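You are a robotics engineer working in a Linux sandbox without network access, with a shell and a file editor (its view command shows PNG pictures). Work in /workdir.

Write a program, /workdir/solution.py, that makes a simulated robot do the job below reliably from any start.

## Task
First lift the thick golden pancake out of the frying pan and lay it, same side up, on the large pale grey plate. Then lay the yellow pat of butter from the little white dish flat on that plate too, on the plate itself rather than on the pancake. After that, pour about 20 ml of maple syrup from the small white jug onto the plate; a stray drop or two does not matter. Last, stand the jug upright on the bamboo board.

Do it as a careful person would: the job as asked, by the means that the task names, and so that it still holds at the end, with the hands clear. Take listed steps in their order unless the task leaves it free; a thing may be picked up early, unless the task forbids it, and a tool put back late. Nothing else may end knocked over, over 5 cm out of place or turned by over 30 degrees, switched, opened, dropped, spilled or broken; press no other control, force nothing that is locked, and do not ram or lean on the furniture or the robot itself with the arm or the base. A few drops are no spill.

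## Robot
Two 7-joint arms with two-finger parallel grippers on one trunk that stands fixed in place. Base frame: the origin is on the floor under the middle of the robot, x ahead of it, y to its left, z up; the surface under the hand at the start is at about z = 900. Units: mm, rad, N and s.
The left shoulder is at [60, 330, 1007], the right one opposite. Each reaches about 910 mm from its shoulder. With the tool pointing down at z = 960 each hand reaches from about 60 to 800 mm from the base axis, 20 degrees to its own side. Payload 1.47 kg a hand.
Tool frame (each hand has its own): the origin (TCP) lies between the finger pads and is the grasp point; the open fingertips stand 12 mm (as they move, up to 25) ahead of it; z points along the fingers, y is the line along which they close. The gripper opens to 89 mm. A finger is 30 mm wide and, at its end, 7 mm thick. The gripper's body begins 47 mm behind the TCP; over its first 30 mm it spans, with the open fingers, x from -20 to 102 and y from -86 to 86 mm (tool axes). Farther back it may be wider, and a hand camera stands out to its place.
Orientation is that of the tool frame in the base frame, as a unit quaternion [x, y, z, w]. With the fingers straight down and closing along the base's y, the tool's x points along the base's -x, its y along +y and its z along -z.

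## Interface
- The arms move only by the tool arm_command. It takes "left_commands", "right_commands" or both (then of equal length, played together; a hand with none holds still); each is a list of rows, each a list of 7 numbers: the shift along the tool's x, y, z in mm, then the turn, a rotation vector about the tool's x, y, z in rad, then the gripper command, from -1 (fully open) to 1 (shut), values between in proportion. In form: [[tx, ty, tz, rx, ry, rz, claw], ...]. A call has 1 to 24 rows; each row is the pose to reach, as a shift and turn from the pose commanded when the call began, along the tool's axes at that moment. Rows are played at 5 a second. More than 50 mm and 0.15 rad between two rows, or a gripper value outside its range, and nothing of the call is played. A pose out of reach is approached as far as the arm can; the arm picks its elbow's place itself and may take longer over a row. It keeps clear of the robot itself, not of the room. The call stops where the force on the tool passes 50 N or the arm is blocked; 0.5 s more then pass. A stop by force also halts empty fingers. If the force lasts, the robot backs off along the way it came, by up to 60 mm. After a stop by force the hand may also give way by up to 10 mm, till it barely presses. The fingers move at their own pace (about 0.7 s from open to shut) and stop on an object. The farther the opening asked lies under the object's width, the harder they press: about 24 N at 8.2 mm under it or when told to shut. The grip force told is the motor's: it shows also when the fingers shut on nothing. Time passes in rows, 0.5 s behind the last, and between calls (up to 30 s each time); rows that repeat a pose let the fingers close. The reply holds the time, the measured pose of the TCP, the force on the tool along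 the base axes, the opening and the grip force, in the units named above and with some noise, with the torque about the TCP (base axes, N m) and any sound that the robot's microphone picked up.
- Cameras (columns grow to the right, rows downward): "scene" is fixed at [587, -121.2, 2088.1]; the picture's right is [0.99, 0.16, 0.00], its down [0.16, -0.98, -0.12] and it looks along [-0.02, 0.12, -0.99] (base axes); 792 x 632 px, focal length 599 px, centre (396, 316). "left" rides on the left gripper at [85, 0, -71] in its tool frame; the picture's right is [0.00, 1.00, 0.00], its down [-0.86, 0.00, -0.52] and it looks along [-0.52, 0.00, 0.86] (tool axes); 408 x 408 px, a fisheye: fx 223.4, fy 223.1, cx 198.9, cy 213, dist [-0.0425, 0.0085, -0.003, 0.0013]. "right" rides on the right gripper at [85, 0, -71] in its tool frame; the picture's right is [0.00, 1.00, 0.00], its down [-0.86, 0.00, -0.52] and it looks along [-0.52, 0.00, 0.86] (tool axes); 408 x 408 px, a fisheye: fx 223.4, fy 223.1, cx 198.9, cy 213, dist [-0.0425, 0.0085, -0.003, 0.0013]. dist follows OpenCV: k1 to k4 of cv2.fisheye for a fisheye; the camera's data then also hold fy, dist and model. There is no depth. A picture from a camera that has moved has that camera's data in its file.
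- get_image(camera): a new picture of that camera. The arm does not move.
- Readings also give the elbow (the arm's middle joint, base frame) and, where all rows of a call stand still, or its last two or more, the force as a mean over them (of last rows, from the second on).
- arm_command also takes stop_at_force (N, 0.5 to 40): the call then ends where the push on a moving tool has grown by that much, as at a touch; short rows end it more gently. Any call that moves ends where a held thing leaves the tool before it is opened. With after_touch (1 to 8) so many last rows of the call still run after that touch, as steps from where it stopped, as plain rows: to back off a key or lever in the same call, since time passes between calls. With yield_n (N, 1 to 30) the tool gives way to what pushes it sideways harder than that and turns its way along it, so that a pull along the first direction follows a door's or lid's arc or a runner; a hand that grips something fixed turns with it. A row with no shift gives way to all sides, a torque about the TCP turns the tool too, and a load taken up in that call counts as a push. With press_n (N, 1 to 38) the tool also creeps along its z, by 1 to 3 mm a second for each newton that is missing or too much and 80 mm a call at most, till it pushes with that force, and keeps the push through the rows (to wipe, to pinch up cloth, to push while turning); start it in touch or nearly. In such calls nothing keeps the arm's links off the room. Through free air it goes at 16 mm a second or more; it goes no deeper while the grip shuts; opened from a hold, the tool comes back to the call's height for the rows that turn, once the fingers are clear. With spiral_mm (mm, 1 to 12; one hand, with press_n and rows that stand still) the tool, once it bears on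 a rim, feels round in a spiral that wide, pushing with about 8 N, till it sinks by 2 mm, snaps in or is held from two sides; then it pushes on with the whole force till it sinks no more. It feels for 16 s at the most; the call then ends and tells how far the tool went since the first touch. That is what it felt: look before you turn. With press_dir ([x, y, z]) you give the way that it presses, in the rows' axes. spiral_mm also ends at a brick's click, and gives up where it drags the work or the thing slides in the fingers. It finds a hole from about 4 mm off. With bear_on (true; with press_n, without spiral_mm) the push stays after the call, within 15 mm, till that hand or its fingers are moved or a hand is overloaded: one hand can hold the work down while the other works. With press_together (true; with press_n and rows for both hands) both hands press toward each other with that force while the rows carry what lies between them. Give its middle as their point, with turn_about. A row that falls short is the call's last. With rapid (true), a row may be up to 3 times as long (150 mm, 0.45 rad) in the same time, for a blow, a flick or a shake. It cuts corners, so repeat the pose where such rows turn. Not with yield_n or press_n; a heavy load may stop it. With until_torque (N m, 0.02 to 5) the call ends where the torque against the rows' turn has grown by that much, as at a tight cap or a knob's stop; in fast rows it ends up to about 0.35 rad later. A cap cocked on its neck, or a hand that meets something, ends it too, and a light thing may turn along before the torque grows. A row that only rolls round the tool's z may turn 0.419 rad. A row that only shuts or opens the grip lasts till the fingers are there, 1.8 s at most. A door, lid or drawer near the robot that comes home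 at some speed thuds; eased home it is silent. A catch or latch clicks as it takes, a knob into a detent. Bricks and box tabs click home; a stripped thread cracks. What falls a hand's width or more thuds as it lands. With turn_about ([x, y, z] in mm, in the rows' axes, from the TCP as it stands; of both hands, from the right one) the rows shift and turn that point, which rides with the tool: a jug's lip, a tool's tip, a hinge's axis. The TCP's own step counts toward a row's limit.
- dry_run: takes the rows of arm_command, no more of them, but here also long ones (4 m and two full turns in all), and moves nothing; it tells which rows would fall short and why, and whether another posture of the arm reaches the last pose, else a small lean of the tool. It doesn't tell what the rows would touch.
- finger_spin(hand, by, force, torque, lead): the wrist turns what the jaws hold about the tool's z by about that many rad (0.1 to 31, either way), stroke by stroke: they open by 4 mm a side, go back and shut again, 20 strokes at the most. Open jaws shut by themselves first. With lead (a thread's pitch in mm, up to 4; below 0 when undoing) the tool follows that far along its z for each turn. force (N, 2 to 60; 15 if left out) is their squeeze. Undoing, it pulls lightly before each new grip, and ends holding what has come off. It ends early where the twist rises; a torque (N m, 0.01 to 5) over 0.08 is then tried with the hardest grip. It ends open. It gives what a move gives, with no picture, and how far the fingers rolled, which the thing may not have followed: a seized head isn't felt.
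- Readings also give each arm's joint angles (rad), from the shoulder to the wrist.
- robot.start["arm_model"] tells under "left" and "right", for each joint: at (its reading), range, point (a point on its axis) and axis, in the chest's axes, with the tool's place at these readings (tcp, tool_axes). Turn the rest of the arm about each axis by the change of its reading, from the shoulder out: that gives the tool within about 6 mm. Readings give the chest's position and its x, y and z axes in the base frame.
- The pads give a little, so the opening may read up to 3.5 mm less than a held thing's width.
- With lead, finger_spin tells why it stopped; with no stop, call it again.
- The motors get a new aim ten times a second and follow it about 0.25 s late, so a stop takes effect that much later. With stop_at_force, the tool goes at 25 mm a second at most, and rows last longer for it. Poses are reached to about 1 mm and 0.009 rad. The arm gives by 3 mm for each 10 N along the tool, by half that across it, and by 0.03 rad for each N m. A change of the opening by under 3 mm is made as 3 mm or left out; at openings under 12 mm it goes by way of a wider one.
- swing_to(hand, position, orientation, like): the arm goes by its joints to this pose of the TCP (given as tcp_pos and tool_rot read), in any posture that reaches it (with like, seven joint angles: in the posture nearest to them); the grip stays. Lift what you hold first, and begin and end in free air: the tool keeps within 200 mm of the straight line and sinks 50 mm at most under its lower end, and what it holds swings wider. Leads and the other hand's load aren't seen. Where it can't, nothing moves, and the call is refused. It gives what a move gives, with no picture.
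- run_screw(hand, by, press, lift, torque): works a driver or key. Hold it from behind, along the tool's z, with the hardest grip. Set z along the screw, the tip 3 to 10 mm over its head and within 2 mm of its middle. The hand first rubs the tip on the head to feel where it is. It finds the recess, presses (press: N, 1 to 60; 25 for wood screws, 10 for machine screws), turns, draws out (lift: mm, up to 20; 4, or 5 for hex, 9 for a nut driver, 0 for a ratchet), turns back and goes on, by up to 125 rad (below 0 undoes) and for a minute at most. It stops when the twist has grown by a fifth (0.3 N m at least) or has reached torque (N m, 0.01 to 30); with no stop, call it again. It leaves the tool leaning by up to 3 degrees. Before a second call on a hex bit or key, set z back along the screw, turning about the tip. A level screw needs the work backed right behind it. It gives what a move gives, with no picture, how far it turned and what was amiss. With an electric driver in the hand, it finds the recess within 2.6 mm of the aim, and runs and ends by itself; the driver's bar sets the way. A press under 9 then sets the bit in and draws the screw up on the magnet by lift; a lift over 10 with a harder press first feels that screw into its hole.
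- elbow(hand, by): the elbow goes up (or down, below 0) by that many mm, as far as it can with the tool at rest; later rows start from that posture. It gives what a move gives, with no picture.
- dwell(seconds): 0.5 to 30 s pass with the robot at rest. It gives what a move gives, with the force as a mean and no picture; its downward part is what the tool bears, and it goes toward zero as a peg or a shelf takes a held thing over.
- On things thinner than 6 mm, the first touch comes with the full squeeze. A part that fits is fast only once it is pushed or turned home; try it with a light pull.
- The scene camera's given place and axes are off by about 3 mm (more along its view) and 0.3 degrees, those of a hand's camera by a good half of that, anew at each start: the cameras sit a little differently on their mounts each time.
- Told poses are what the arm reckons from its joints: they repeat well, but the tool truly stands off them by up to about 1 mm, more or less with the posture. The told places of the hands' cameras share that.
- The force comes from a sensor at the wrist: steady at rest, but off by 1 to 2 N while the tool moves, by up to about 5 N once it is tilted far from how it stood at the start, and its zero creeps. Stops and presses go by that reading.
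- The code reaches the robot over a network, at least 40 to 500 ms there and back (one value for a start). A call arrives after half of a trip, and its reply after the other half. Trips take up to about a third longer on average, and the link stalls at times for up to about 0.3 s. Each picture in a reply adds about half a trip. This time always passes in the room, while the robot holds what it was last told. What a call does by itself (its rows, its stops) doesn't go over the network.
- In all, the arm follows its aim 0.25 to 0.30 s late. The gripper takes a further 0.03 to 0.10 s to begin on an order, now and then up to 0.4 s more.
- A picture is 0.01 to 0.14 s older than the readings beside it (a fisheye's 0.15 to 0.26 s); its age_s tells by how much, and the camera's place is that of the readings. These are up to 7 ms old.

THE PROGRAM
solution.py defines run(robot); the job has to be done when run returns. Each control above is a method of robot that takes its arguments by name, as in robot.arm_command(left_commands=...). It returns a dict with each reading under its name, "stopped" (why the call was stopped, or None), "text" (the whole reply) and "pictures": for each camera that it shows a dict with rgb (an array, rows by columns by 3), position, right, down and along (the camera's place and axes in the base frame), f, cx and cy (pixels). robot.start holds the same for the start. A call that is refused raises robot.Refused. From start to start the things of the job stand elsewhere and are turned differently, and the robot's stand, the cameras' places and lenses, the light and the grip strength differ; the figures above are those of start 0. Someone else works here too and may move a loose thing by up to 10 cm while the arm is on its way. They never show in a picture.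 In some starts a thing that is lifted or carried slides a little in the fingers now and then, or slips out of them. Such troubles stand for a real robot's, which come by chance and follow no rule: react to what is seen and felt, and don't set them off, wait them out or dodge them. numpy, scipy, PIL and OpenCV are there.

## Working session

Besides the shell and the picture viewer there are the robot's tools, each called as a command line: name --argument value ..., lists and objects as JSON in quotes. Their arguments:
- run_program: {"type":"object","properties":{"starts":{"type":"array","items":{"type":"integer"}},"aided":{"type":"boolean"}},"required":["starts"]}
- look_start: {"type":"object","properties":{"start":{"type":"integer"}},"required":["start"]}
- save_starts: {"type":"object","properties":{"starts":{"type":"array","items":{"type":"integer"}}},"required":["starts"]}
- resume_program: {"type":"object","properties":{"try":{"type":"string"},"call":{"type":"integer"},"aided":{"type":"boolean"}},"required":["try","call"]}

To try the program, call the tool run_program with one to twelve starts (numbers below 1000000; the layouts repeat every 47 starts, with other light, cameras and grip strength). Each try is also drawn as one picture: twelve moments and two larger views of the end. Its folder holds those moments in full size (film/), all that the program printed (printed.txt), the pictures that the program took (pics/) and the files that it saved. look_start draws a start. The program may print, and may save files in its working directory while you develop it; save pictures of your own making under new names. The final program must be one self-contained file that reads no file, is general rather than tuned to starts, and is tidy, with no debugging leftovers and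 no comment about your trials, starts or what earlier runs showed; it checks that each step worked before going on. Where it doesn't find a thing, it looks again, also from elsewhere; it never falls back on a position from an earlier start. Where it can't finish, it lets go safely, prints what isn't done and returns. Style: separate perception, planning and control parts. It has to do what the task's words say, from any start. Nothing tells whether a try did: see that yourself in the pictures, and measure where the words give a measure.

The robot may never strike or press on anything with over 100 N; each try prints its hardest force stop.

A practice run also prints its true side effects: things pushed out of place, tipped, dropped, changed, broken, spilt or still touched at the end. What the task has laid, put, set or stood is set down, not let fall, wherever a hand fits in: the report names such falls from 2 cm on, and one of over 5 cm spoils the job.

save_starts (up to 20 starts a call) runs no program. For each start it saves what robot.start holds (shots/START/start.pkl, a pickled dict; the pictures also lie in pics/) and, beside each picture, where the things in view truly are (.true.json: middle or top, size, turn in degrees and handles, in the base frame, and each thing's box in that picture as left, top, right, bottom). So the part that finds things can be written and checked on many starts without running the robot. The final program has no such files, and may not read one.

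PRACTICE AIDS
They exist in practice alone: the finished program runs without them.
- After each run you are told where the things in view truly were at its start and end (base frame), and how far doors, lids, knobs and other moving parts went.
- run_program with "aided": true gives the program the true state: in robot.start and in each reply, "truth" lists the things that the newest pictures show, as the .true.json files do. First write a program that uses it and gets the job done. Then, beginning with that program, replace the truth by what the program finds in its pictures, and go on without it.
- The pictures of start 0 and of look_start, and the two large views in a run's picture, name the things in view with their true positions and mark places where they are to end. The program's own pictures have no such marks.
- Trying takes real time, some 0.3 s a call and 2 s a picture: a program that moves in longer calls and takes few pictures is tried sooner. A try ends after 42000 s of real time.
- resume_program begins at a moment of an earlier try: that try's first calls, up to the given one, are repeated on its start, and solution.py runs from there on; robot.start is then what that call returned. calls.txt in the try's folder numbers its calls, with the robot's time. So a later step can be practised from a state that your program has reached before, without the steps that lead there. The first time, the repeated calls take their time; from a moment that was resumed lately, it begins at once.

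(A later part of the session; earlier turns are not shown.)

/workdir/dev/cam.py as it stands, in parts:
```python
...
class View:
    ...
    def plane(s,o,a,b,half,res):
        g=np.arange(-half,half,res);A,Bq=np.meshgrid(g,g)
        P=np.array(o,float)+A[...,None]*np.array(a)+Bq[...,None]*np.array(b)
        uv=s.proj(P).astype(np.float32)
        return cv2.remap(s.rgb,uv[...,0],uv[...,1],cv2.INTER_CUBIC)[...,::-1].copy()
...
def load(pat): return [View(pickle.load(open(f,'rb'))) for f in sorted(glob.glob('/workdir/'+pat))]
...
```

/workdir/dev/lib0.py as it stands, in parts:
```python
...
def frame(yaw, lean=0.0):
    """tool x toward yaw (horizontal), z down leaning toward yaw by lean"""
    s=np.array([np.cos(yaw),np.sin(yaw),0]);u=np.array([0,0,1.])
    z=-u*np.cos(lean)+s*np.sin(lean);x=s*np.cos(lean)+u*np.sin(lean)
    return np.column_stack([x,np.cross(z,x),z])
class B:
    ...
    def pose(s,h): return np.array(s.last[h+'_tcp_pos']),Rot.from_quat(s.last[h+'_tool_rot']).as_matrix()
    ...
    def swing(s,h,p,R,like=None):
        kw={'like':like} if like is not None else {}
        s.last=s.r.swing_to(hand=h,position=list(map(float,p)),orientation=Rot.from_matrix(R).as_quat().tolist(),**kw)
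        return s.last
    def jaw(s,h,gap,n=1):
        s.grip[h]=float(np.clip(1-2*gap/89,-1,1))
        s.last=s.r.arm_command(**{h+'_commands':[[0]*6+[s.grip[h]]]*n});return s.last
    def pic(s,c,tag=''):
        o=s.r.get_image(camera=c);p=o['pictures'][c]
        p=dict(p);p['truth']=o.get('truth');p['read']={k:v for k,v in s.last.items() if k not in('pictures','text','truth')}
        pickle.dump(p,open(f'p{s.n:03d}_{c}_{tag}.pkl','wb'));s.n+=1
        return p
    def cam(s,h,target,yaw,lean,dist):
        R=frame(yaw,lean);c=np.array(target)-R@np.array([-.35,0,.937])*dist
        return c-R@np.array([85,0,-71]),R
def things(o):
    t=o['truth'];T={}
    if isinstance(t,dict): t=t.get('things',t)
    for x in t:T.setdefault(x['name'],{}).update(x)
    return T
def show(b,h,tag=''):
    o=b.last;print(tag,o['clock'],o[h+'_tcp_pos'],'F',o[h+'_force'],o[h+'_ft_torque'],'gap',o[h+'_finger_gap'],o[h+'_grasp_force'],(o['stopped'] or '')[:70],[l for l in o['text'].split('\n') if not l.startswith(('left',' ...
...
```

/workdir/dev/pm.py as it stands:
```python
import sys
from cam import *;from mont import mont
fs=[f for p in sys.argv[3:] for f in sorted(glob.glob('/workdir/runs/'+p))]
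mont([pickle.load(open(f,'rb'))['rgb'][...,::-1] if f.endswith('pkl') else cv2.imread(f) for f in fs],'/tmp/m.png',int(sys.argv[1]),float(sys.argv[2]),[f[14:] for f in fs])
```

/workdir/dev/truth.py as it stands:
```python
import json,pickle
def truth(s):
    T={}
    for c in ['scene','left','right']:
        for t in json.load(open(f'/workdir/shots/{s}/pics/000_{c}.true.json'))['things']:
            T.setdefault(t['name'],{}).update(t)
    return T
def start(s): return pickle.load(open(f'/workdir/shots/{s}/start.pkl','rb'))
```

```bash
cd /workdir/dev; python -c "
from truth import *
import numpy as np
for s in range(35):
    T=truth(s);st=start(s)
    f=lambda n:'%d,%d'%tuple(T[n].get('centre',T[n].get('top'))[:2]) if n in T else None
    print(s,'cake',f('golden pancake'),'pl',f('serving plate'),'bu',f('butter pat'),'jug',f('syrup jug'),T.get('syrup jug',{}).get('yaw'),'L',*np.round(st['left_tcp_pos']).astype(int),'R',*np.round(st['right_tcp_pos']).astype(int))
st=start(0);import json;print(json.dumps(st['arm_model']))
"
```

```text
0 cake 749,359 pl 374,162 bu 370,350 jug 439,-214 -90.0 L 260 188 1298 R 392 -3 1169
1 cake 799,359 pl 440,150 bu 420,350 jug 420,-37 -50.0 L 284 270 1272 R 317 -51 1266
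2 cake 749,359 pl 350,107 bu 370,350 jug 318,-138 47.0 L 326 217 1240 R 458 -62 1209
3 cake 749,359 pl 390,150 bu 370,350 jug 356,-111 -16.0 L 306 245 1209 R 319 -31 1210
4 cake 799,359 pl 440,150 bu 420,350 jug 391,-166 63.0 L 313 236 1288 R 320 -14 1243
5 cake 749,409 pl 374,106 bu 370,400 jug 338,-198 -108.0 L 263 182 1244 R 319 -21 1222
6 cake 749,409 pl 362,156 bu 370,400 jug 294,-39 -84.0 L 288 265 1255 R 320 -11 1202
7 cake 799,309 pl 402,60 bu 420,300 jug 393,-293 -151.0 L 354 168 1263 R 365 -142 1222
8 cake 749,359 pl 390,150 bu 370,350 jug 360,-273 -62.0 L 287 267 1248 R 317 -48 1265
9 cake 749,359 pl 355,84 bu 370,350 jug 384,-164 52.0 L 270 171 1293 R 316 -61 1281
10 cake 749,359 pl 390,150 bu 370,350 jug 422,-169 125.0 L 338 316 1216 R 391 -17 1169
11 cake 849,359 pl 481,95 bu 470,350 jug 531,-207 -165.0 L 338 198 1192 R 308 -89 1248
12 cake 749,309 pl 390,100 bu 370,300 jug 345,-119 -45.0 L 307 243 1217 R 390 -33 1198
13 cake 749,409 pl 390,200 bu 370,400 jug 323,9 -12.0 L 261 292 1286 R 390 -13 1169
14 cake 799,359 pl 440,150 bu 420,350 jug 405,-261 20.0 L 243 209 1287 R 315 -53 1242
15 cake 749,359 pl 390,150 bu 370,350 jug 342,-80 6.0 L 278 276 1289 R 392 -7 1169
16 cake 799,359 pl 440,150 bu 420,350 jug 455,-231 92.0 L 334 205 1259 R 315 -58 1244
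17 cake 749,359 pl 358,144 bu 370,350 jug 300,-183 -144.0 L 295 257 1296 R 386 -63 1168
18 cake 749,409 pl 363,202 bu 370,400 jug 385,-72 133.0 L 276 278 1272 R 319 32 1169
19 cake 749,309 pl 390,100 bu 370,300 jug 329,-95 -47.0 L 322 222 1269 R 318 -43 1169
20 cake 749,309 pl 390,100 bu 370,300 jug 340,-165 -32.0 L 321 224 1239 R 384 -79 1168
21 cake 749,409 pl 359,177 bu 370,400 jug 360,-214 174.0 L 314 341 1197 R 320 -17 1217
22 cake 799,359 pl 414,134 bu 420,350 jug 380,-125 -10.0 L 282 272 1260 R 316 -49 1260
23 cake 749,309 pl 350,103 bu 370,300 jug 353,-185 -144.0 L 304 247 1295 R 382 -85 1215
24 cake 749,409 pl 359,135 bu 370,400 jug 430,-105 53.0 L 313 235 1254 R 321 -7 1202
25 cake 799,359 pl 440,150 bu 420,350 jug 499,-152 29.0 L 314 233 1190 R 390 -18 1189
26 cake 749,309 pl 375,90 bu 370,300 jug 382,-240 156.0 L 330 212 1272 R 311 -79 1256
27 cake 799,309 pl 440,100 bu 420,300 jug 385,-125 -24.0 L 341 192 1270 R 318 -38 1169
28 cake 749,409 pl 367,153 bu 370,400 jug 316,-202 -162.0 L 300 252 1286 R 392 13 1168
29 cake 749,359 pl 390,150 bu 370,350 jug 371,-68 88.0 L 321 334 1235 R 320 -5 1237
30 cake 749,409 pl 350,143 bu 370,400 jug 340,-168 -120.0 L 262 292 1238 R 320 -24 1169
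31 cake 749,359 pl 347,128 bu 370,350 jug 419,-296 -118.0 L 334 204 1282 R 315 -59 1258
32 cake 749,409 pl 390,200 bu 370,400 jug 376,28 -165.0 L 406 490 1216 R 391 14 1169
33 cake 749,309 pl 364,82 bu 370,300 jug 403,-332 -10.0 L 338 198 1272 R 312 -71 1286
34 cake 749,309 pl 382,68 bu 370,300 jug 362,-241 -32.0 L 338 197 1235 R 382 -86 1169
{"left": {"at": [0.97354, -0.45448, -0.18151, 1.43955, -0.09495, 2.1478, -2.38307], "range": [[-3.05433, 3.05433], [-2.02458, 2.05949], [-3.05433, 3.05433], [-0.05236, 3.15905], [-3.05433, 3.05433], [-1.65806, 3.10669], [-3.05433, 3.05433]], "point": [[60.0, 330.0, 0.0], [60.0, 330.0, 0.0], [-12.3, 436.4, 263.2], [21.6, 403.3, 285.9], [204.4, 240.3, 537.5], [204.4, 240.3, 537.5], [259.6, 188.0, 440.5]], "axis": [[0.0, 0.0, -1.0], [0.8269, 0.5624, 0.0], [0.2469, -0.363, -0.8985], [0.7221, 0.6872, -0.0793], [-0.6083, 0.5762, -0.5458], [0.6876, 0.7261, 0.0002], [-0.0003, 0.0, 1.0]], "slides": [false, false, false, false, false, false, false], "tcp": [259.7, 188.0, 290.7], "tool_axes": [[-1.0, -0.0004, -0.0003], [-0.0004, 1.0, 0.0], [0.0003, 0.0, -1.0]]}, "right": {"at": [0.71244, 0.02042, 0.06737, 1.43431, -0.00175, 1.68721, -2.36178], "range": [[-3.05433, 3.05433], [-2.02458, 2.05949], [-3.05433, 3.05433], [-0.05236, 3.15905], [-3.05433, 3.05433], [-1.65806, 3.10669], [-3.05433, 3.05433]], "point": [[60.0, -330.0, 0.0], [60.0, -330.0, 0.0], [64.5, -326.1, 292.9], [101.8, -289.2, 291.9], [337.4, -56.4, 408.5], [337.4, -56.4, 408.5], [391.5, -3.0, 311.5]], "axis": [[0.0, 0.0, 1.0], [-0.6537, 0.7567, 0.0], [0.0155, 0.0134, 0.9998], [-0.7032, 0.711, 0.0014], [0.7063, 0.6984, 0.1159], [-0.7031, 0.7111, -0.0004], [0.0, -0.0005, -1.0]], "slides": [false, false, false, false, false, false, false], "tcp": [391.5, -3.1, 161.7], "tool_axes": [[-1.0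, 0.0001, 0.0], [0.0001, 1.0, -0.0005], [0.0, -0.0005, -1.0]]}}
```

```bash
cd /workdir; cat >> dev/lib0.py <<'EOF'
SH={'left':np.array([60,330.]),'right':np.array([60,-330.])}
def wrap(a): return (a+np.pi)%(2*np.pi)-np.pi
def yawlean(R): return np.arctan2(R[0,1],-R[1,1]),np.arctan2(R[2,0],-R[2,2])
def goto(b,h,p,yaw,lean,step=40,turn=.13,**kw):
    p0,R0=b.pose(h);y0,l0=yawlean(R0);p=np.array(p,float)
    rad=lambda q:np.arctan2(*(q[:2]-SH[h])[::-1])
    j7=b.last[h+'_joint angles'][6]*(-1 if h=='right' else 1)
    y0=rad(p0)+j7+wrap(y0-rad(p0)-j7);y1=rad(p)+wrap(yaw-rad(p))
    if abs(wrap(y1-y0))<.3:y1=y0+wrap(y1-y0)
    n=int(max(1,np.ceil(np.linalg.norm(p-p0)/step),np.ceil(np.hypot(y1-y0,lean-l0)/turn)))
    P=[(p0+(p-p0)*k/n,frame(y0+(y1-y0)*k/n,l0+(lean-l0)*k/n)) for k in range(1,n+1)]
    while P:
        p0,R0=b.pose(h)
        rows=[[*map(float,R0.T@(q-p0)),*map(float,Rot.from_matrix(R0.T@R).as_rotvec()),b.grip[h]] for q,R in P[:24]];P=P[24:]
        b.last=b.r.arm_command(**{h+'_commands':rows},**kw)
        if b.last['stopped']: print('STOP',b.last['stopped'][:90]);return
    p1,R1=b.pose(h);e=np.linalg.norm(p1-p),Rot.from_matrix(R1.T@frame(yaw,lean)).magnitude()
    if e[0]>4 or e[1]>.04:print('SHORT',e,b.last[h+'_joint angles'])
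EOF
cat dev/lib0.py > solution.py; cat >> solution.py <<'EOF'
def run(robot):
    b=B(robot);h='right';T=things(robot.start);log=open('log.txt','w')
    counter=int(T['syrup jug']['centre'][1]) in(-138,-111,-166,-198)
    b.swing('left',[330,480,1200],frame(0),[0,0,0,1.4,0,1.4,0])
    b.swing('right',[400,-330,1200],frame(0),[0,0,0,1.4,0,1.4,0])
    T=things(b.pic('scene'));t=T['syrup jug']
    a=np.radians(25)
    def jug(t):
        yaw=np.radians(t['yaw'])+np.pi;s=np.array([np.cos(yaw),np.sin(yaw),0])
        return np.array([*t['centre'][:2],900])+13*s,yaw,s
    c,yaw,s=jug(t)
    rad=np.arctan2(c[1]+330,c[0]-60)
    p,R=b.cam(h,c+[0,0,77],rad,.35,190);goto(b,h,p,rad,.35);b.pic(h,'jug')
    R=frame(yaw,a);g=c+[0,0,20]-R[:,2]*20
    goto(b,h,g+[0,0,110],yaw,a);c,yaw,s=jug(things(b.pic(h,'jug'))['syrup jug'])
    R=frame(yaw,a);g=c+[0,0,20]-R[:,2]*20
    goto(b,h,g+[0,0,70],yaw,a);b.pic(h,'jug')
    goto(b,h,g,yaw,a,step=10,stop_at_force=6);b.pic(h,'at');show(b,h,'at')
    b.jaw(h,0);b.pic(h,'grip');show(b,h,'grip');p0,R0=b.pose(h)
    lip=R0.T@(c+32.5*s+[0,0,80]-p0)
    goto(b,h,g+[0,0,70],yaw,a,step=15);b.pic(h,'lift')
    T=things(b.pic('scene'));pl=np.array([*T['serving plate']['centre'][:2],906])
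    if counter: pl=np.array([400,-100,906.])
    az=np.radians(-60)
    p,R=b.cam('left',pl,-1.4,1.0,330)
    if not counter: goto(b,'left',p,-1.4,1.0)
    L=lambda th:pl+[0,0,max(50,140-th*1.6)]-frame(az,a-np.radians(th))@lip
    goto(b,h,L(0),az,a,step=25,turn=.1);b.pic(h,'t0')
    for th in [20,30,40]+list(np.arange(44,76.1,2)):
        goto(b,h,L(th),az,a-np.radians(th),turn=.06)
        for k in range(3):
            o=b.last=robot.dwell(seconds=1.0)
            print(th,round(np.degrees(a-yawlean(b.pose(h)[1])[1]),2),o['clock'],*o[h+'_mean force'],*o[h+'_ft_torque'],o[h+'_finger_gap'],file=log)
        b.pic(h,f't{th:.0f}')
        if th%4==0 and th>50 and not counter:b.pic('left',f't{th:.0f}')
    print(b.last[h+'_joint angles'],b.last[h+'_elbow'])
    for k in range(3):
        robot.dwell(seconds=3);b.pic(h,'wait')
    for th in (60,40,0):
        goto(b,h,L(th),az,a-np.radians(th),turn=.1);b.pic(h,f'back{th}')
    b.pic('left','end');b.pic('scene','end')
    q=np.array([620,-40,918+20])-frame(az,a)[:,2]*20
    goto(b,h,q+[0,0,45],az,a,step=25);goto(b,h,q-[0,0,8],az,a,step=4,stop_at_force=4);b.jaw(h,89);goto(b,h,q+[0,0,120],az,a)
    log.close()
EOF
python -c "
exec(open('dev/lib0.py').read())
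print(yawlean(frame(.5,.3)),yawlean(frame(-2.5,-.9)))"
```

```text
(np.float64(0.5), np.float64(0.3)) (np.float64(-2.5), np.float64(-0.9))
```

run_program --starts '[0,1,2,3]' --aided true

```text
start 0: the program ran to its end; ended at 168 s after 145 calls; force stops 0; side effects: none; picture: runs/012_start0/film.png
truly, at the start (base frame, mm): golden pancake middle [749.0, 359.0, 960.0]; serving plate middle [374.0, 162.0, 912.0], turned 180.0 degrees; butter pat middle [370.0, 350.0, 914.0]; syrup jug middle [439.0, -214.0, 940.0], turned -90.0 degrees; bamboo board top [662.0, -160.0, 918.0], turned -90.0 degrees; bamboo board middle [662.0, -160.0, 909.0], turned -90.0 degrees; top kitchen unit drawer middle [497.0, -92.0, 778.0], slid to 0.0 (shut 0.0, open 475.0); fork middle [650.0, -202.0, 929.0], turned -2.0 degrees; butter dish middle [370.0, 350.0, 910.0], turned -90.0 degrees; spoon middle [650.0, -245.0, 927.0], turned 1.0 degrees
truly, at the end (base frame, mm): golden pancake middle [749.0, 359.0, 960.0]; serving plate middle [374.0, 162.0, 912.0], turned 180.0 degrees; butter pat middle [370.0, 350.0, 914.0]; syrup jug middle [612.0, -33.0, 958.0], turned 122.0 degrees; bamboo board top [662.0, -160.0, 918.0], turned -90.0 degrees; butter dish middle [370.0, 350.0, 910.0], turned -90.0 degrees; bamboo board middle [662.0, -160.0, 909.0], turned -90.0 degrees; fork middle [650.0, -202.0, 929.0], turned -2.0 degrees; spoon middle [650.0, -245.0, 927.0], turned 1.0 degrees; front right knob middle [577.0, 365.0, 916.0], turned to 0.0 degrees (shut 0.0, open 160.0); oven temperature dial middle [237.0, 315.0, 806.0], turned to 0.0 degrees (shut 0.0, open 260.0); back right knob middle [577.0, 445.0, 916.0], turned to 0.0 degrees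 (shut 0.0, open 160.0); slotted turner middle [890.0, 37.0, 924.0], turned 101.0 degrees; back left knob middle [577.0, 525.0, 916.0], turned to 0.0 degrees (shut 0.0, open 160.0); potted plant middle [879.0, -277.0, 991.0], turned -82.0 degrees; front left knob middle [577.0, 605.0, 916.0], turned to 0.0 degrees (shut 0.0, open 160.0)
truly, parts that move: top kitchen unit drawer slides from 0 (shut) to 475 (open) mm: 0 at the start, 0 to 0 on the way, 0 at the end; back right knob turns from 0 (shut) to 160 (open) degrees: 0 at the start, 0 to 0 on the way, 0 at the end; back left knob turns from 0 (shut) to 160 (open) degrees: 0 at the start, 0 to 0 on the way, 0 at the end; front right knob turns from 0 (shut) to 160 (open) degrees: 0 at the start, 0 to 0 on the way, 0 at the end; front left knob turns from 0 (shut) to 160 (open) degrees: 0 at the start, 0 to 0 on the way, 0 at the end; oven temperature dial turns from 0 (shut) to 260 (open) degrees: 0 at the start, 0 to 0 on the way, 0 at the end; oven mode dial turns from 0 (shut) to 270 (open) degrees: 0 at the start, 0 to 0 on the way, 0 at the end; second kitchen unit drawer slides from 0 (shut) to 475 (open) mm: 0 at the start, 0 to 0 on the way, 0 at the end
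at 15.1 [438.9, -209.7, 937.9] F [0.9, -0.2, 1.1] [-0.04, 0.13, 0.07] gap 88.8 0.1  
grip 16.9 [438.8, -209.7, 937.8] F [1.1, -0.2, 0.3] [0.03, 0.14, 0.06] gap 59.6 23.9  
[-0.281, 0.929, 1.438, 1.909, -0.166, 0.644, 2.026] [304.0, -346.1, 1177.0]
STOP stopped in row 13 (right hand): the force on the tool changed by as much as was asked; the

start 1: the program ran to its end; ended at 215 s after 145 calls; force stops 0; side effects: none; picture: runs/012_start1/film.png
truly, at the start (base frame, mm): golden pancake middle [799.0, 359.0, 960.0]; serving plate middle [440.0, 150.0, 912.0], turned -90.0 degrees; butter pat middle [420.0, 350.0, 914.0]; syrup jug middle [420.0, -37.0, 940.0], turned -50.0 degrees; bamboo board top [712.0, -160.0, 918.0], turned -90.0 degrees; butter dish middle [420.0, 350.0, 910.0], turned -90.0 degrees
truly, at the end (base frame, mm): golden pancake middle [799.0, 359.0, 960.0]; serving plate middle [440.0, 150.0, 912.0], turned -90.0 degrees; butter pat middle [420.0, 350.0, 914.0]; syrup jug middle [616.0, -29.0, 958.0], turned 117.0 degrees; bamboo board top [712.0, -160.0, 918.0], turned -90.0 degrees; butter dish middle [420.0, 350.0, 910.0], turned -90.0 degrees; bamboo board middle [712.0, -160.0, 909.0], turned -90.0 degrees; fork middle [700.0, -202.0, 929.0], turned -2.0 degrees; front right knob middle [627.0, 365.0, 916.0], turned to 0.0 degrees (shut 0.0, open 160.0); spoon middle [700.0, -245.0, 927.0], turned 1.0 degrees; back right knob middle [627.0, 445.0, 916.0], turned to 0.0 degrees (shut 0.0, open 160.0); back left knob middle [627.0, 525.0, 916.0], turned to 0.0 degrees (shut 0.0, open 160.0); slotted turner middle [940.0, 37.0, 924.0], turned 101.0 degrees; front left knob middle [627.0, 605.0, 916.0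], turned to 0.0 degrees (shut 0.0, open 160.0); potted plant middle [929.0, -276.0, 991.0], turned -82.0 degrees
truly, parts that move: back right knob turns from 0 (shut) to 160 (open) degrees: 0 at the start, 0 to 0 on the way, 0 at the end; back left knob turns from 0 (shut) to 160 (open) degrees: 0 at the start, 0 to 0 on the way, 0 at the end; front right knob turns from 0 (shut) to 160 (open) degrees: 0 at the start, 0 to 0 on the way, 0 at the end; oven temperature dial turns from 0 (shut) to 260 (open) degrees: 0 at the start, 0 to 0 on the way, 0 at the end; front left knob turns from 0 (shut) to 160 (open) degrees: 0 at the start, 0 to 0 on the way, 0 at the end; oven mode dial turns from 0 (shut) to 270 (open) degrees: 0 at the start, 0 to 0 on the way, 0 at the end; top kitchen unit drawer slides from 0 (shut) to 475 (open) mm: 0 at the start, 0 to 0 on the way, 0 at the end; second kitchen unit drawer slides from 0 (shut) to 475 (open) mm: 0 at the start, 0 to 0 on the way, 0 at the end
at 19.5 [417.2, -33.2, 938.4] F [0.0, 0.8, 1.6] [-0.14, -0.06, 0.04] gap 88.7 0.0  
grip 21.9 [417.3, -33.6, 938.3] F [-0.2, 0.1, 0.8] [-0.03, 0.01, 0.03] gap 59.5 20.3  
[0.187, 0.501, 0.674, 1.672, 0.7, 0.949, 1.419] [228.0, -265.0, 1243.9]
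STOP stopped in row 14 (right hand): the force on the tool changed by as much as was asked; the

start 2: the program ran to its end; ended at 221 s after 136 calls; force stops 0; side effects: spilled 54 ml or g; something was spilt; picture: runs/012_start2/film.png
truly, at the start (base frame, mm): golden pancake middle [749.0, 359.0, 960.0]; serving plate middle [350.0, 107.0, 912.0], turned 177.0 degrees; butter pat middle [370.0, 350.0, 914.0]; syrup jug middle [318.0, -138.0, 940.0], turned 47.0 degrees; bamboo board top [662.0, -160.0, 918.0], turned -90.0 degrees; butter dish middle [370.0, 350.0, 910.0], turned -90.0 degrees; bamboo board middle [662.0, -160.0, 909.0], turned -90.0 degrees; fork middle [650.0, -202.0, 929.0], turned -2.0 degrees; spoon middle [650.0, -245.0, 927.0], turned 1.0 degrees; top kitchen unit drawer middle [497.0, -92.0, 778.0], slid to 0.0 (shut 0.0, open 475.0); front right knob middle [577.0, 365.0, 916.0], turned to 0.0 degrees (shut 0.0, open 160.0)
truly, at the end (base frame, mm): golden pancake middle [749.0, 359.0, 960.0]; serving plate middle [350.0, 107.0, 912.0], turned 177.0 degrees; butter pat middle [370.0, 350.0, 914.0]; syrup jug middle [614.0, -28.0, 958.0], turned 120.0 degrees; bamboo board top [662.0, -160.0, 918.0], turned -90.0 degrees; bamboo board middle [662.0, -160.0, 909.0], turned -90.0 degrees; fork middle [650.0, -202.0, 929.0], turned -2.0 degrees; spoon middle [650.0, -245.0, 927.0], turned 1.0 degrees; butter dish middle [370.0, 350.0, 910.0], turned -90.0 degrees; top kitchen unit drawer middle [497.0, -92.0, 778.0], slid to 0.0 (shut 0.0, open 475.0); slotted turner middle [890.0, 37.0, 924.0], turned 101.0 degrees; back right knob middle [577.0, 445.0, 916.0], turned to 0.0 degrees (shut 0.0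, open 160.0); back left knob middle [577.0, 525.0, 916.0], turned to 0.0 degrees (shut 0.0, open 160.0); potted plant middle [879.0, -277.0, 991.0], turned -82.0 degrees; front right knob middle [577.0, 365.0, 916.0], turned to 0.0 degrees (shut 0.0, open 160.0); front left knob middle [577.0, 605.0, 916.0], turned to 0.0 degrees (shut 0.0, open 160.0)
truly, parts that move: top kitchen unit drawer slides from 0 (shut) to 475 (open) mm: 0 at the start, 0 to 0 on the way, 0 at the end; front right knob turns from 0 (shut) to 160 (open) degrees: 0 at the start, 0 to 0 on the way, 0 at the end; back right knob turns from 0 (shut) to 160 (open) degrees: 0 at the start, 0 to 0 on the way, 0 at the end; back left knob turns from 0 (shut) to 160 (open) degrees: 0 at the start, 0 to 0 on the way, 0 at the end; front left knob turns from 0 (shut) to 160 (open) degrees: 0 at the start, 0 to 0 on the way, 0 at the end; oven temperature dial turns from 0 (shut) to 260 (open) degrees: 0 at the start, 0 to 0 on the way, 0 at the end; oven mode dial turns from 0 (shut) to 270 (open) degrees: 0 at the start, 0 to 0 on the way, 0 at the end
at 22.8 [315.0, -141.8, 938.3] F [0.0, 0.1, 0.0] [-0.01, -0.01, -0.01] gap 88.9 0.0  
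grip 25.5 [314.9, -141.6, 938.5] F [0.0, 0.5, 0.1] [-0.01, -0.06, 0.0] gap 59.7 28.4  
[-0.815, -0.143, 1.052, 2.225, 0.962, 1.466, 0.906] [82.1, -287.0, 1300.8]
STOP stopped in row 14 (right hand): the force on the tool changed by as much as was asked; the

start 3: the program ran to its end; ended at 205 s after 137 calls; force stops 0; side effects: spilled 43 ml or g; something was spilt; picture: runs/012_start3/film.png
truly, at the start (base frame, mm): golden pancake middle [749.0, 359.0, 960.0]; serving plate middle [390.0, 150.0, 912.0], turned -90.0 degrees; butter pat middle [370.0, 350.0, 914.0]; syrup jug middle [356.0, -111.0, 940.0], turned -16.0 degrees; bamboo board top [662.0, -160.0, 918.0], turned -90.0 degrees; butter dish middle [370.0, 350.0, 910.0], turned -90.0 degrees; oven temperature dial middle [237.0, 315.0, 806.0], turned to 0.0 degrees (shut 0.0, open 260.0); front right knob middle [577.0, 365.0, 916.0], turned to 0.0 degrees (shut 0.0, open 160.0); back right knob middle [577.0, 445.0, 916.0], turned to 0.0 degrees (shut 0.0, open 160.0)
truly, at the end (base frame, mm): golden pancake middle [749.0, 359.0, 960.0]; serving plate middle [390.0, 150.0, 912.0], turned -90.0 degrees; butter pat middle [370.0, 350.0, 914.0]; syrup jug middle [613.0, -29.0, 958.0], turned 120.0 degrees; bamboo board top [662.0, -160.0, 918.0], turned -90.0 degrees; bamboo board middle [662.0, -160.0, 909.0], turned -90.0 degrees; fork middle [650.0, -202.0, 929.0], turned -2.0 degrees; spoon middle [650.0, -245.0, 927.0], turned 1.0 degrees; butter dish middle [370.0, 350.0, 910.0], turned -90.0 degrees; slotted turner middle [890.0, 37.0, 924.0], turned 101.0 degrees; back right knob middle [577.0, 445.0, 916.0], turned to 0.0 degrees (shut 0.0, open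 160.0); back left knob middle [577.0, 525.0, 916.0], turned to 0.0 degrees (shut 0.0, open 160.0); potted plant middle [879.0, -277.0, 991.0], turned -82.0 degrees; front right knob middle [577.0, 365.0, 916.0], turned to 0.0 degrees (shut 0.0, open 160.0); front left knob middle [577.0, 605.0, 916.0], turned to 0.0 degrees (shut 0.0, open 160.0); frying pan middle [842.0, 343.0, 977.0], turned -4.0 degrees
truly, parts that move: oven temperature dial turns from 0 (shut) to 260 (open) degrees: 0 at the start, 0 to 0 on the way, 0 at the end; front right knob turns from 0 (shut) to 160 (open) degrees: 0 at the start, 0 to 0 on the way, 0 at the end; back right knob turns from 0 (shut) to 160 (open) degrees: 0 at the start, 0 to 0 on the way, 0 at the end; back left knob turns from 0 (shut) to 160 (open) degrees: 0 at the start, 0 to 0 on the way, 0 at the end; front left knob turns from 0 (shut) to 160 (open) degrees: 0 at the start, 0 to 0 on the way, 0 at the end; oven mode dial turns from 0 (shut) to 270 (open) degrees: 0 at the start, 0 to 0 on the way, 0 at the end; top kitchen unit drawer slides from 0 (shut) to 475 (open) mm: 0 at the start, 0 to 0 on the way, 0 at the end; second kitchen unit drawer slides from 0 (shut) to 475 (open) mm: 0 at the start, 0 to 0 on the way, 0 at the end
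at 19.8 [351.3, -110.3, 938.9] F [0.1, -0.2, 0.1] [0.01, 0.0, -0.01] gap 88.8 0.0  
grip 22.1 [351.3, -110.4, 938.9] F [0.0, -0.1, 0.3] [0.02, -0.04, 0.0] gap 59.6 27.7  
[-0.337, -0.086, 0.6, 2.234, 0.915, 1.407, 0.939] [87.0, -308.1, 1303.0]
STOP stopped in row 14 (right hand): the force on the tool changed by as much as was asked; the
```

```bash
cd /workdir/dev; python pm.py 5 0.75 '012_start0/p00[1-7]*' '012_start0/*right_t[45]0.pkl' '012_start0/*right_t5[2468].pkl' '012_start0/*right_t6[04].pkl' '012_start0/*right_t7[06].pkl' '012_start0/*right_back*.pkl'; awk 'NR%3==0{print $1,$2,$3,a,b,$6,$7,$8,$10} NR%3==1{a=$6} NR%3==2{b=$6}' ../runs/012_start0/log.txt;  awk 'NR%3==0{print $1,$2,$3,a,b,$6,$7,$8,$10} NR%3==1{a=$6} NR%3==2{b=$6}' ../runs/012_start2/log.txt
```

```text
20 20.18 35.2 -3.23 -3.24 -3.23 -0.01 0.02 59.1
30 29.86 41.2 -3.3 -3.3 -3.3 -0.01 0.02 59.1
40 39.98 47.2 -3.46 -3.43 -3.42 0.0 0.1 59.1
44.0 44.1 53.0 -3.28 -3.27 -3.27 -0.01 0.1 59.1
46.0 45.78 58.5 -3.33 -3.3 -3.3 -0.02 0.1 59.1
48.0 48.32 64.1 -3.51 -3.53 -3.53 -0.02 0.11 59.1
50.0 49.58 69.7 -3.33 -3.33 -3.33 -0.06 0.14 59.1
52.0 52.36 75.3 -3.49 -3.5 -3.5 -0.05 0.16 59.1
54.0 53.85 80.9 -3.6 -3.59 -3.57 -0.06 0.2 59.1
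56.0 55.95 86.4 -3.65 -3.66 -3.64 -0.04 0.16 59.1
58.0 57.88 92.0 -3.3 -3.29 -3.27 -0.09 0.17 59.1
60.0 60.1 97.5 -3.53 -3.51 -3.51 -0.03 0.18 59.1
62.0 62.03 103.1 -3.46 -3.44 -3.43 -0.07 0.16 59.1
64.0 64.12 108.6 -3.5 -3.48 -3.48 -0.06 0.18 59.1
66.0 65.83 114.4 -3.57 -3.56 -3.55 -0.09 0.22 59.1
68.0 68.0 120.0 -3.39 -3.37 -3.35 -0.1 0.2 59.1
70.0 70.17 125.7 -3.41 -3.37 -3.37 -0.09 0.24 59.1
72.0 71.82 131.2 -3.45 -3.43 -3.42 -0.09 0.2 59.1
74.0 74.32 136.8 -3.4 -3.64 -3.66 -0.07 0.23 59.1
76.0 75.87 142.3 -3.52 -3.51 -3.51 -0.05 0.24 59.1
20 20.06 41.5 -3.36 -3.37 -3.34 0.0 0.02 59.7
30 30.31 49.5 -3.26 -3.27 -3.28 0.01 0.03 59.7
40 39.72 57.5 -3.26 -3.29 -3.29 0.0 0.03 59.7
44.0 43.98 65.3 -3.35 -3.34 -3.33 0.05 0.04 59.7
46.0 45.8 72.9 -3.0 -3.01 -3.0 0.02 0.04 59.7
48.0 48.35 80.5 -3.22 -3.21 -3.23 0.03 -0.01 59.7
50.0 49.95 88.3 -3.35 -3.37 -3.4 0.04 0.02 59.7
52.0 52.04 95.9 -3.38 -3.37 -3.38 0.03 0.0 59.7
54.0 53.86 103.4 -3.39 -3.41 -3.41 0.01 -0.03 59.7
56.0 55.88 111.0 -3.17 -3.14 -3.11 0.02 -0.02 59.7
58.0 58.16 118.6 -3.09 -3.08 -3.07 0.02 0.0 59.7
60.0 60.2 126.2 -3.04 -3.04 -3.04 0.01 0.0 59.7
62.0 61.59 133.8 -2.96 -2.96 -2.95 -0.01 -0.03 59.7
64.0 64.4 141.4 -3.0 -2.95 -2.95 0.02 -0.03 59.7
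66.0 65.66 149.0 -2.98 -2.98 -2.99 0.05 -0.01 59.7
68.0 67.98 156.6 -2.86 -2.85 -2.83 0.04 -0.02 59.7
70.0 70.33 164.2 -2.84 -2.83 -2.82 0.05 -0.01 59.7
72.0 71.88 171.9 -2.94 -2.9 -2.94 0.02 -0.04 59.7
74.0 74.02 179.5 -2.8 -2.76 -2.74 0.04 -0.01 59.7
76.0 76.0 187.1 -2.55 -2.54 -2.53 0.04 -0.02 59.7
```

View /tmp/m.png

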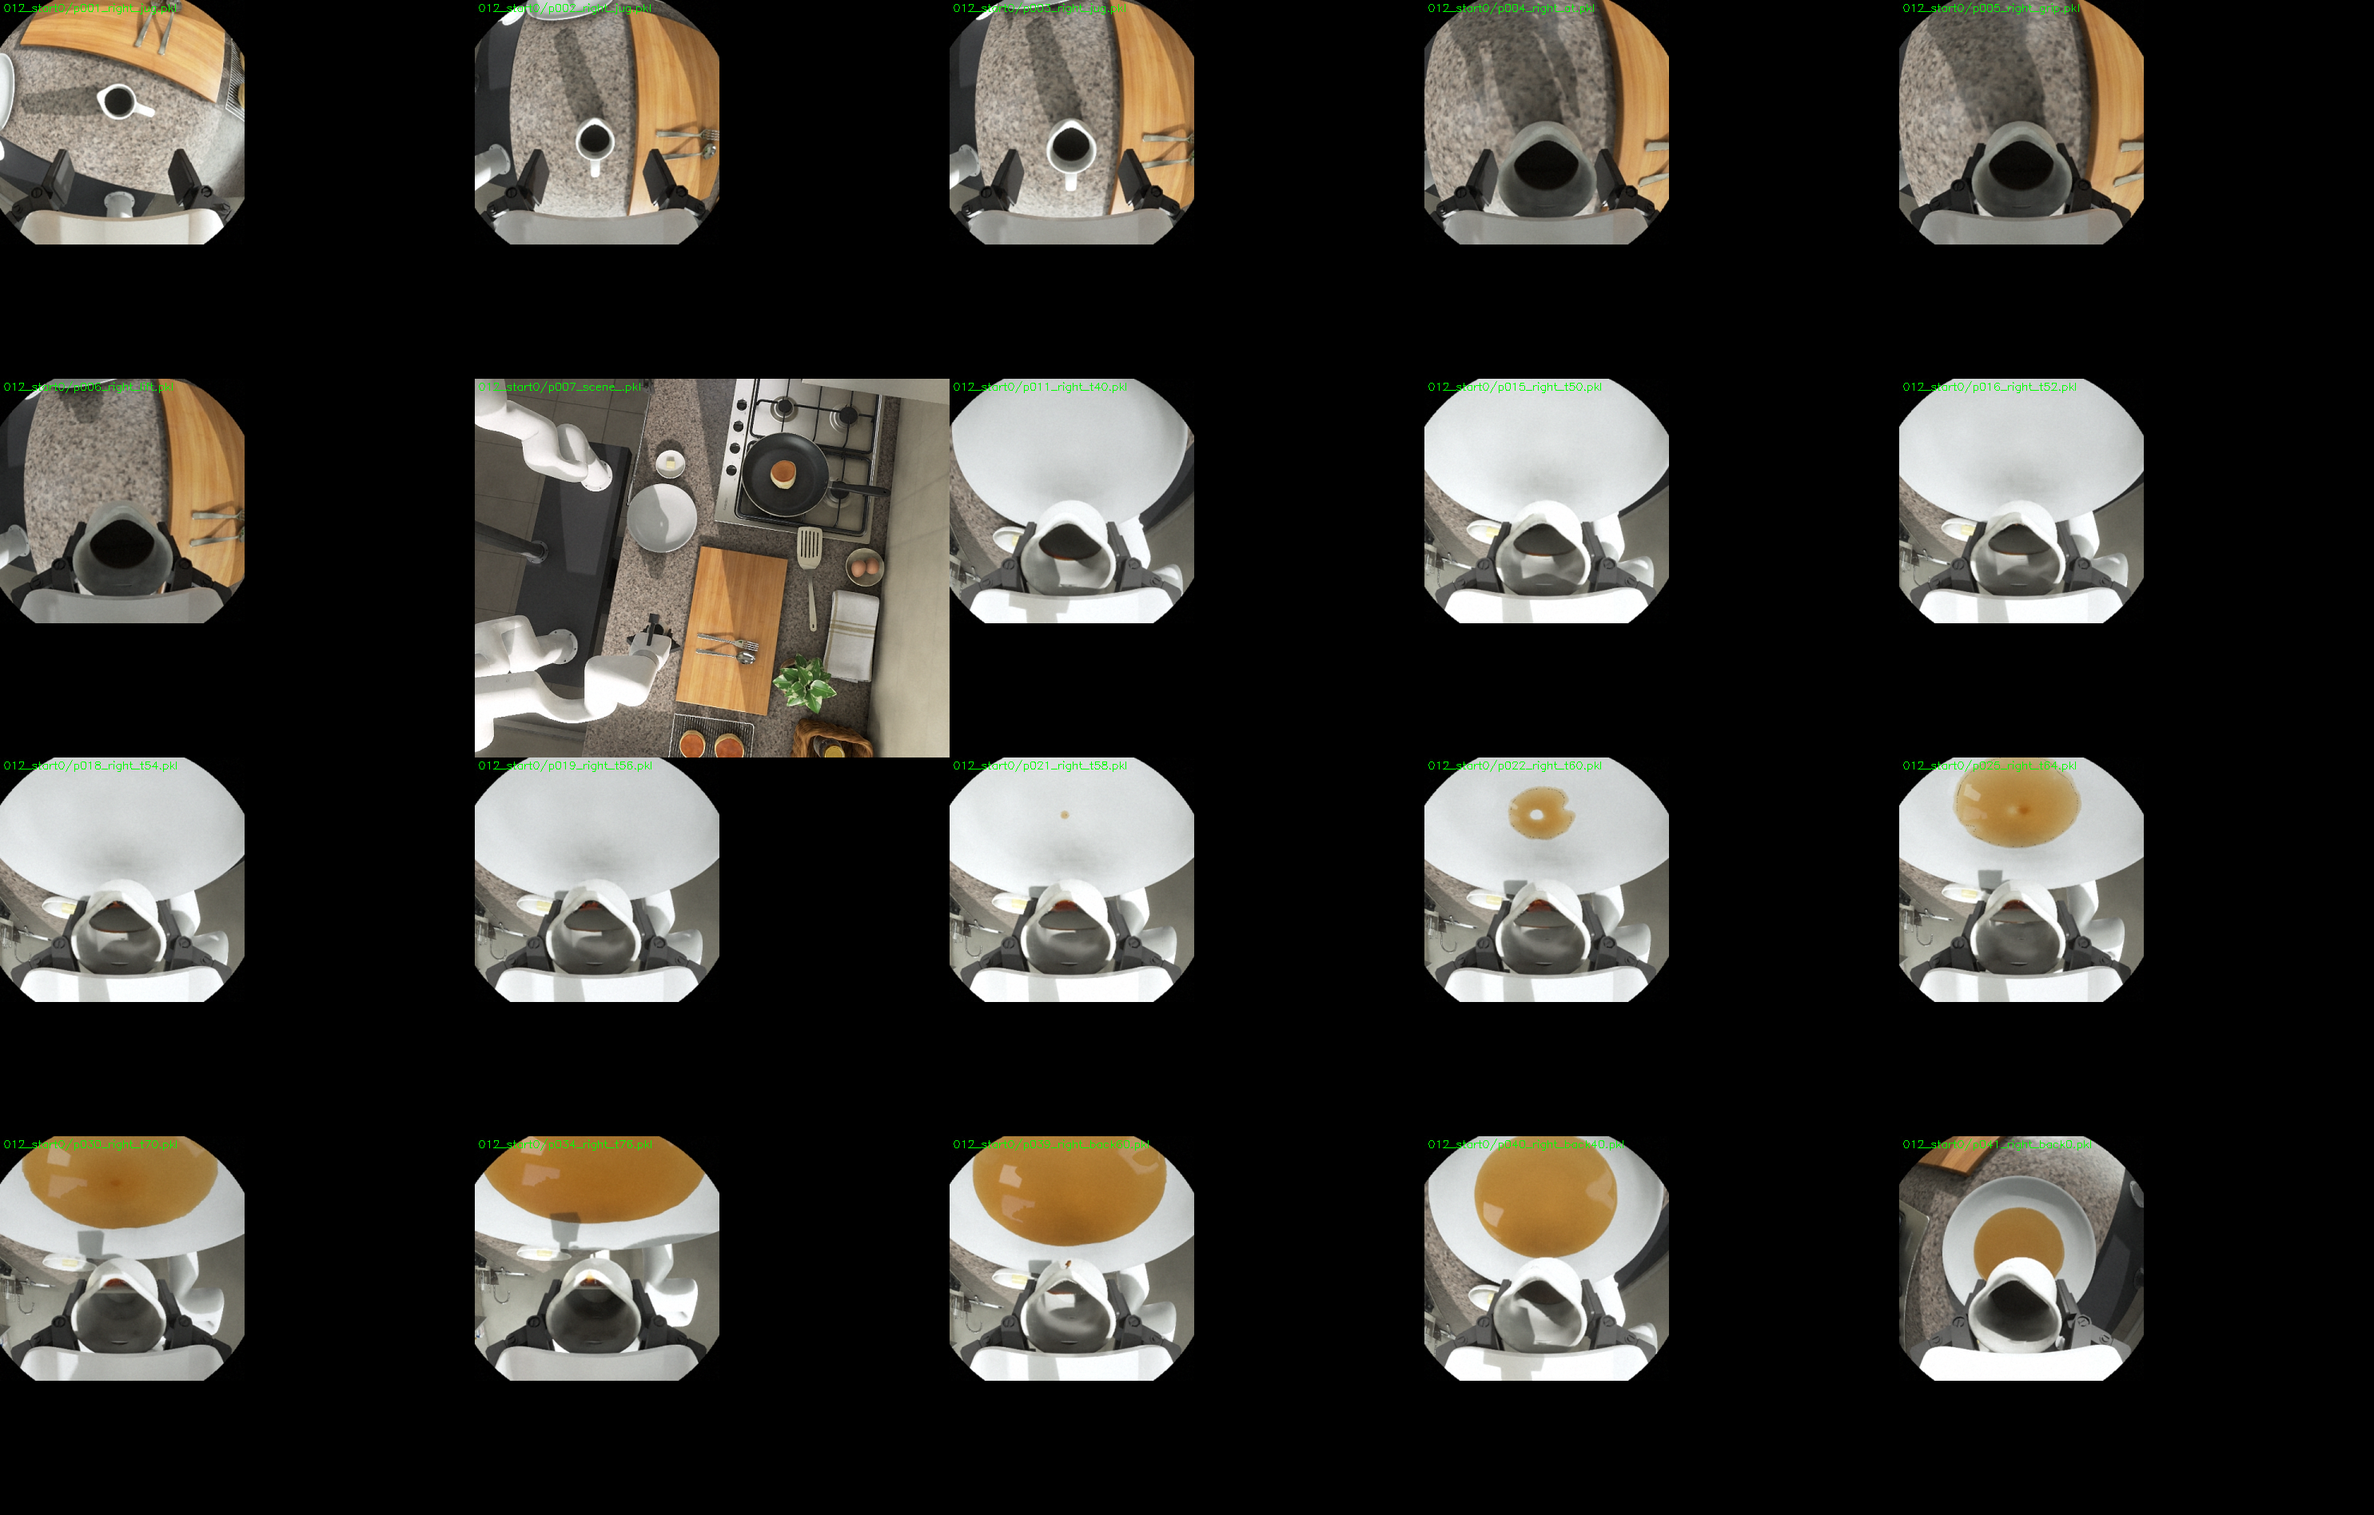

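```bash
cd /workdir/dev; cat > pud.py <<'EOF'
from cam import *
import sys,os
exec(open('lib0.py').read())
for s in range(4):
    print('start',s)
    for f in sorted(glob.glob(f'/workdir/runs/012_start{s}/p*pkl')):
        v=View(pickle.load(open(f,'rb')));tag=os.path.basename(f)[5:-4]
        T=things(v.p)
        if 'serving plate' in T and s<2: pl=T['serving plate']['centre']
        if s>=2: pl=[400,-100]
        if not any(k in tag for k in('_t','back','end','wait','lift')):continue
        im=v.plane([pl[0],pl[1],908 if s<2 else 902],[1,0,0],[0,1,0],100,.5)
        lab=cv2.cvtColor(cv2.GaussianBlur(im,(0,0),1),cv2.COLOR_BGR2LAB).astype(float)
        m=lab[...,2]-128>(22 if s<2 else 14)
        j=T.get('syrup jug',{})
        if m.sum()>10 or 'lift' in tag or '0' in tag:print('  ',tag,j.get('tilt'),int(m.sum()/4),np.median(im[m],0).astype(int) if m.any() and 'right_t' not in tag else '',end=';')
    print()
EOF
python pud.py; python pm.py 8 0.5 '012_start2/*right_t[45][02468].pkl' '012_start2/*right_t6[0246].pkl' '012_start2/*right_back*.pkl' '012_start3/*right_t[45][02468].pkl' '012_start3/*right_t6[0246].pkl' '012_start3/*right_back*.pkl'
```

```text
start 0
   right_lift 0 0 ;   right_t0 5 0 ;   right_t20 17 0 ;   right_t30 27 0 ;   right_t40 37 0 ;   right_t50 46 0 ;   right_t58 55 9 ;   right_t60 57 1190 ;   left_t60 57 0 ;   right_t62 59 2960 ;   right_t64 61 4466 ;   left_t64 61 78 [102 146 167];   right_t66 63 6648 ;   right_t68 65 8620 ;   left_t68 65 1570 [ 56 107 139];   right_t70 67 8873 ;   right_t72 69 9711 ;   left_t72 69 2508 [ 47 102 138];   right_t74 71 9692 ;   right_t76 73 9929 ;   left_t76 73 2987 [ 40  95 137];   right_wait 73 9768 [ 39  99 146];   right_wait 73 9779 [ 39  99 146];   right_wait 73 9872 [ 43 107 158];   right_back60 57 11925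 [ 49 118 168];   right_back40 37 14294 [ 58 129 176];   right_back0 7 9881 [ 55 112 152];   left_end 7 7013 [ 54 120 166];   scene_end 7 11868 [ 63 129 177];
start 1
   right_lift 0 0 ;   right_t0 4 0 ;   right_t20 17 0 ;   right_t30 27 0 ;   right_t40 37 0 ;   right_t50 47 0 ;   right_t60 56 0 ;   left_t60 56 0 ;   right_t62 59 1087 ;   right_t64 61 2257 ;   right_t66 63 5057 ;   right_t68 65 6122 ;   left_t68 65 50 [152 204 219];   right_t70 67 8559 ;   right_t72 69 9023 ;   left_t72 69 1704 [118 185 200];   right_t74 71 9521 ;   right_t76 73 9774 ;   left_t76 73 2787 [ 97 172 193];   right_wait 73 9744 [ 55 134 190];   right_wait 73 9790 [ 62 148 209];   right_wait 73 9800 [ 65 154 217];   right_back60 57 11633 [ 76 175 232];   right_back40 37 13593 [ 64 138 186];   right_back0 3 9387 [ 94 179 216];   left_end 3 6487 [101 175 195];   scene_end 3 11989 [ 84 161 197];
start 2
   right_lift 1 0 ;   right_t0 0 0 ;   right_t20 20 0 ;   right_t30 30 0 ;   right_t40 40 0 ;   right_t44 44 62 ;   right_t46 46 159 ;   right_t48 48 146 ;   right_t50 50 502 ;   right_t52 52 1566 ;   right_t54 54 1654 ;   right_t56 56 3229 ;   right_t58 58 4680 ;   right_t60 60 5183 ;   right_t62 62 6033 ;   right_t64 64 8032 ;   right_t66 66 8725 ;   right_t68 68 9309 ;   right_t70 71 10518 ;   right_t72 72 10987 ;   right_t74 74 10382 ;   right_t76 76 11063 ;   right_wait 76 10263 [ 46  73 100];   right_wait 76 10683 [ 50  78 106];   right_wait 76 10385 [ 47  75 101];   right_back60 61 13278 [ 51  81 108];   right_back40 40 17823 [ 47  75 100];   right_back0 1 12992 [36 60 82];   scene_end 1 9137 [ 56  84 108];
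start 3
   right_lift 1 0 ;   right_t0 1 0 ;   right_t20 19 0 ;   right_t30 29 0 ;   right_t40 40 0 ;   right_t50 50 0 ;   right_t56 55 236 ;   right_t58 58 1841 ;   right_t60 59 3238 ;   right_t62 62 4625 ;   right_t64 64 6325 ;   right_t66 65 6904 ;   right_t68 68 8839 ;   right_t70 70 10424 ;   right_t72 72 11610 ;   right_t74 74 12007 ;   right_t76 76 12511 ;   right_wait 76 12410 [ 47  83 111];   right_wait 76 12262 [ 43  78 104];   right_wait 76 12551 [ 50  88 117];   right_back60 60 14909 [ 47  83 110];   right_back40 40 16624 [39 68 89];   right_back0 0 12568 [41 69 90];   left_end 0 34 [122 151 162];   scene_end 0 14915 [ 51  82 108];
```

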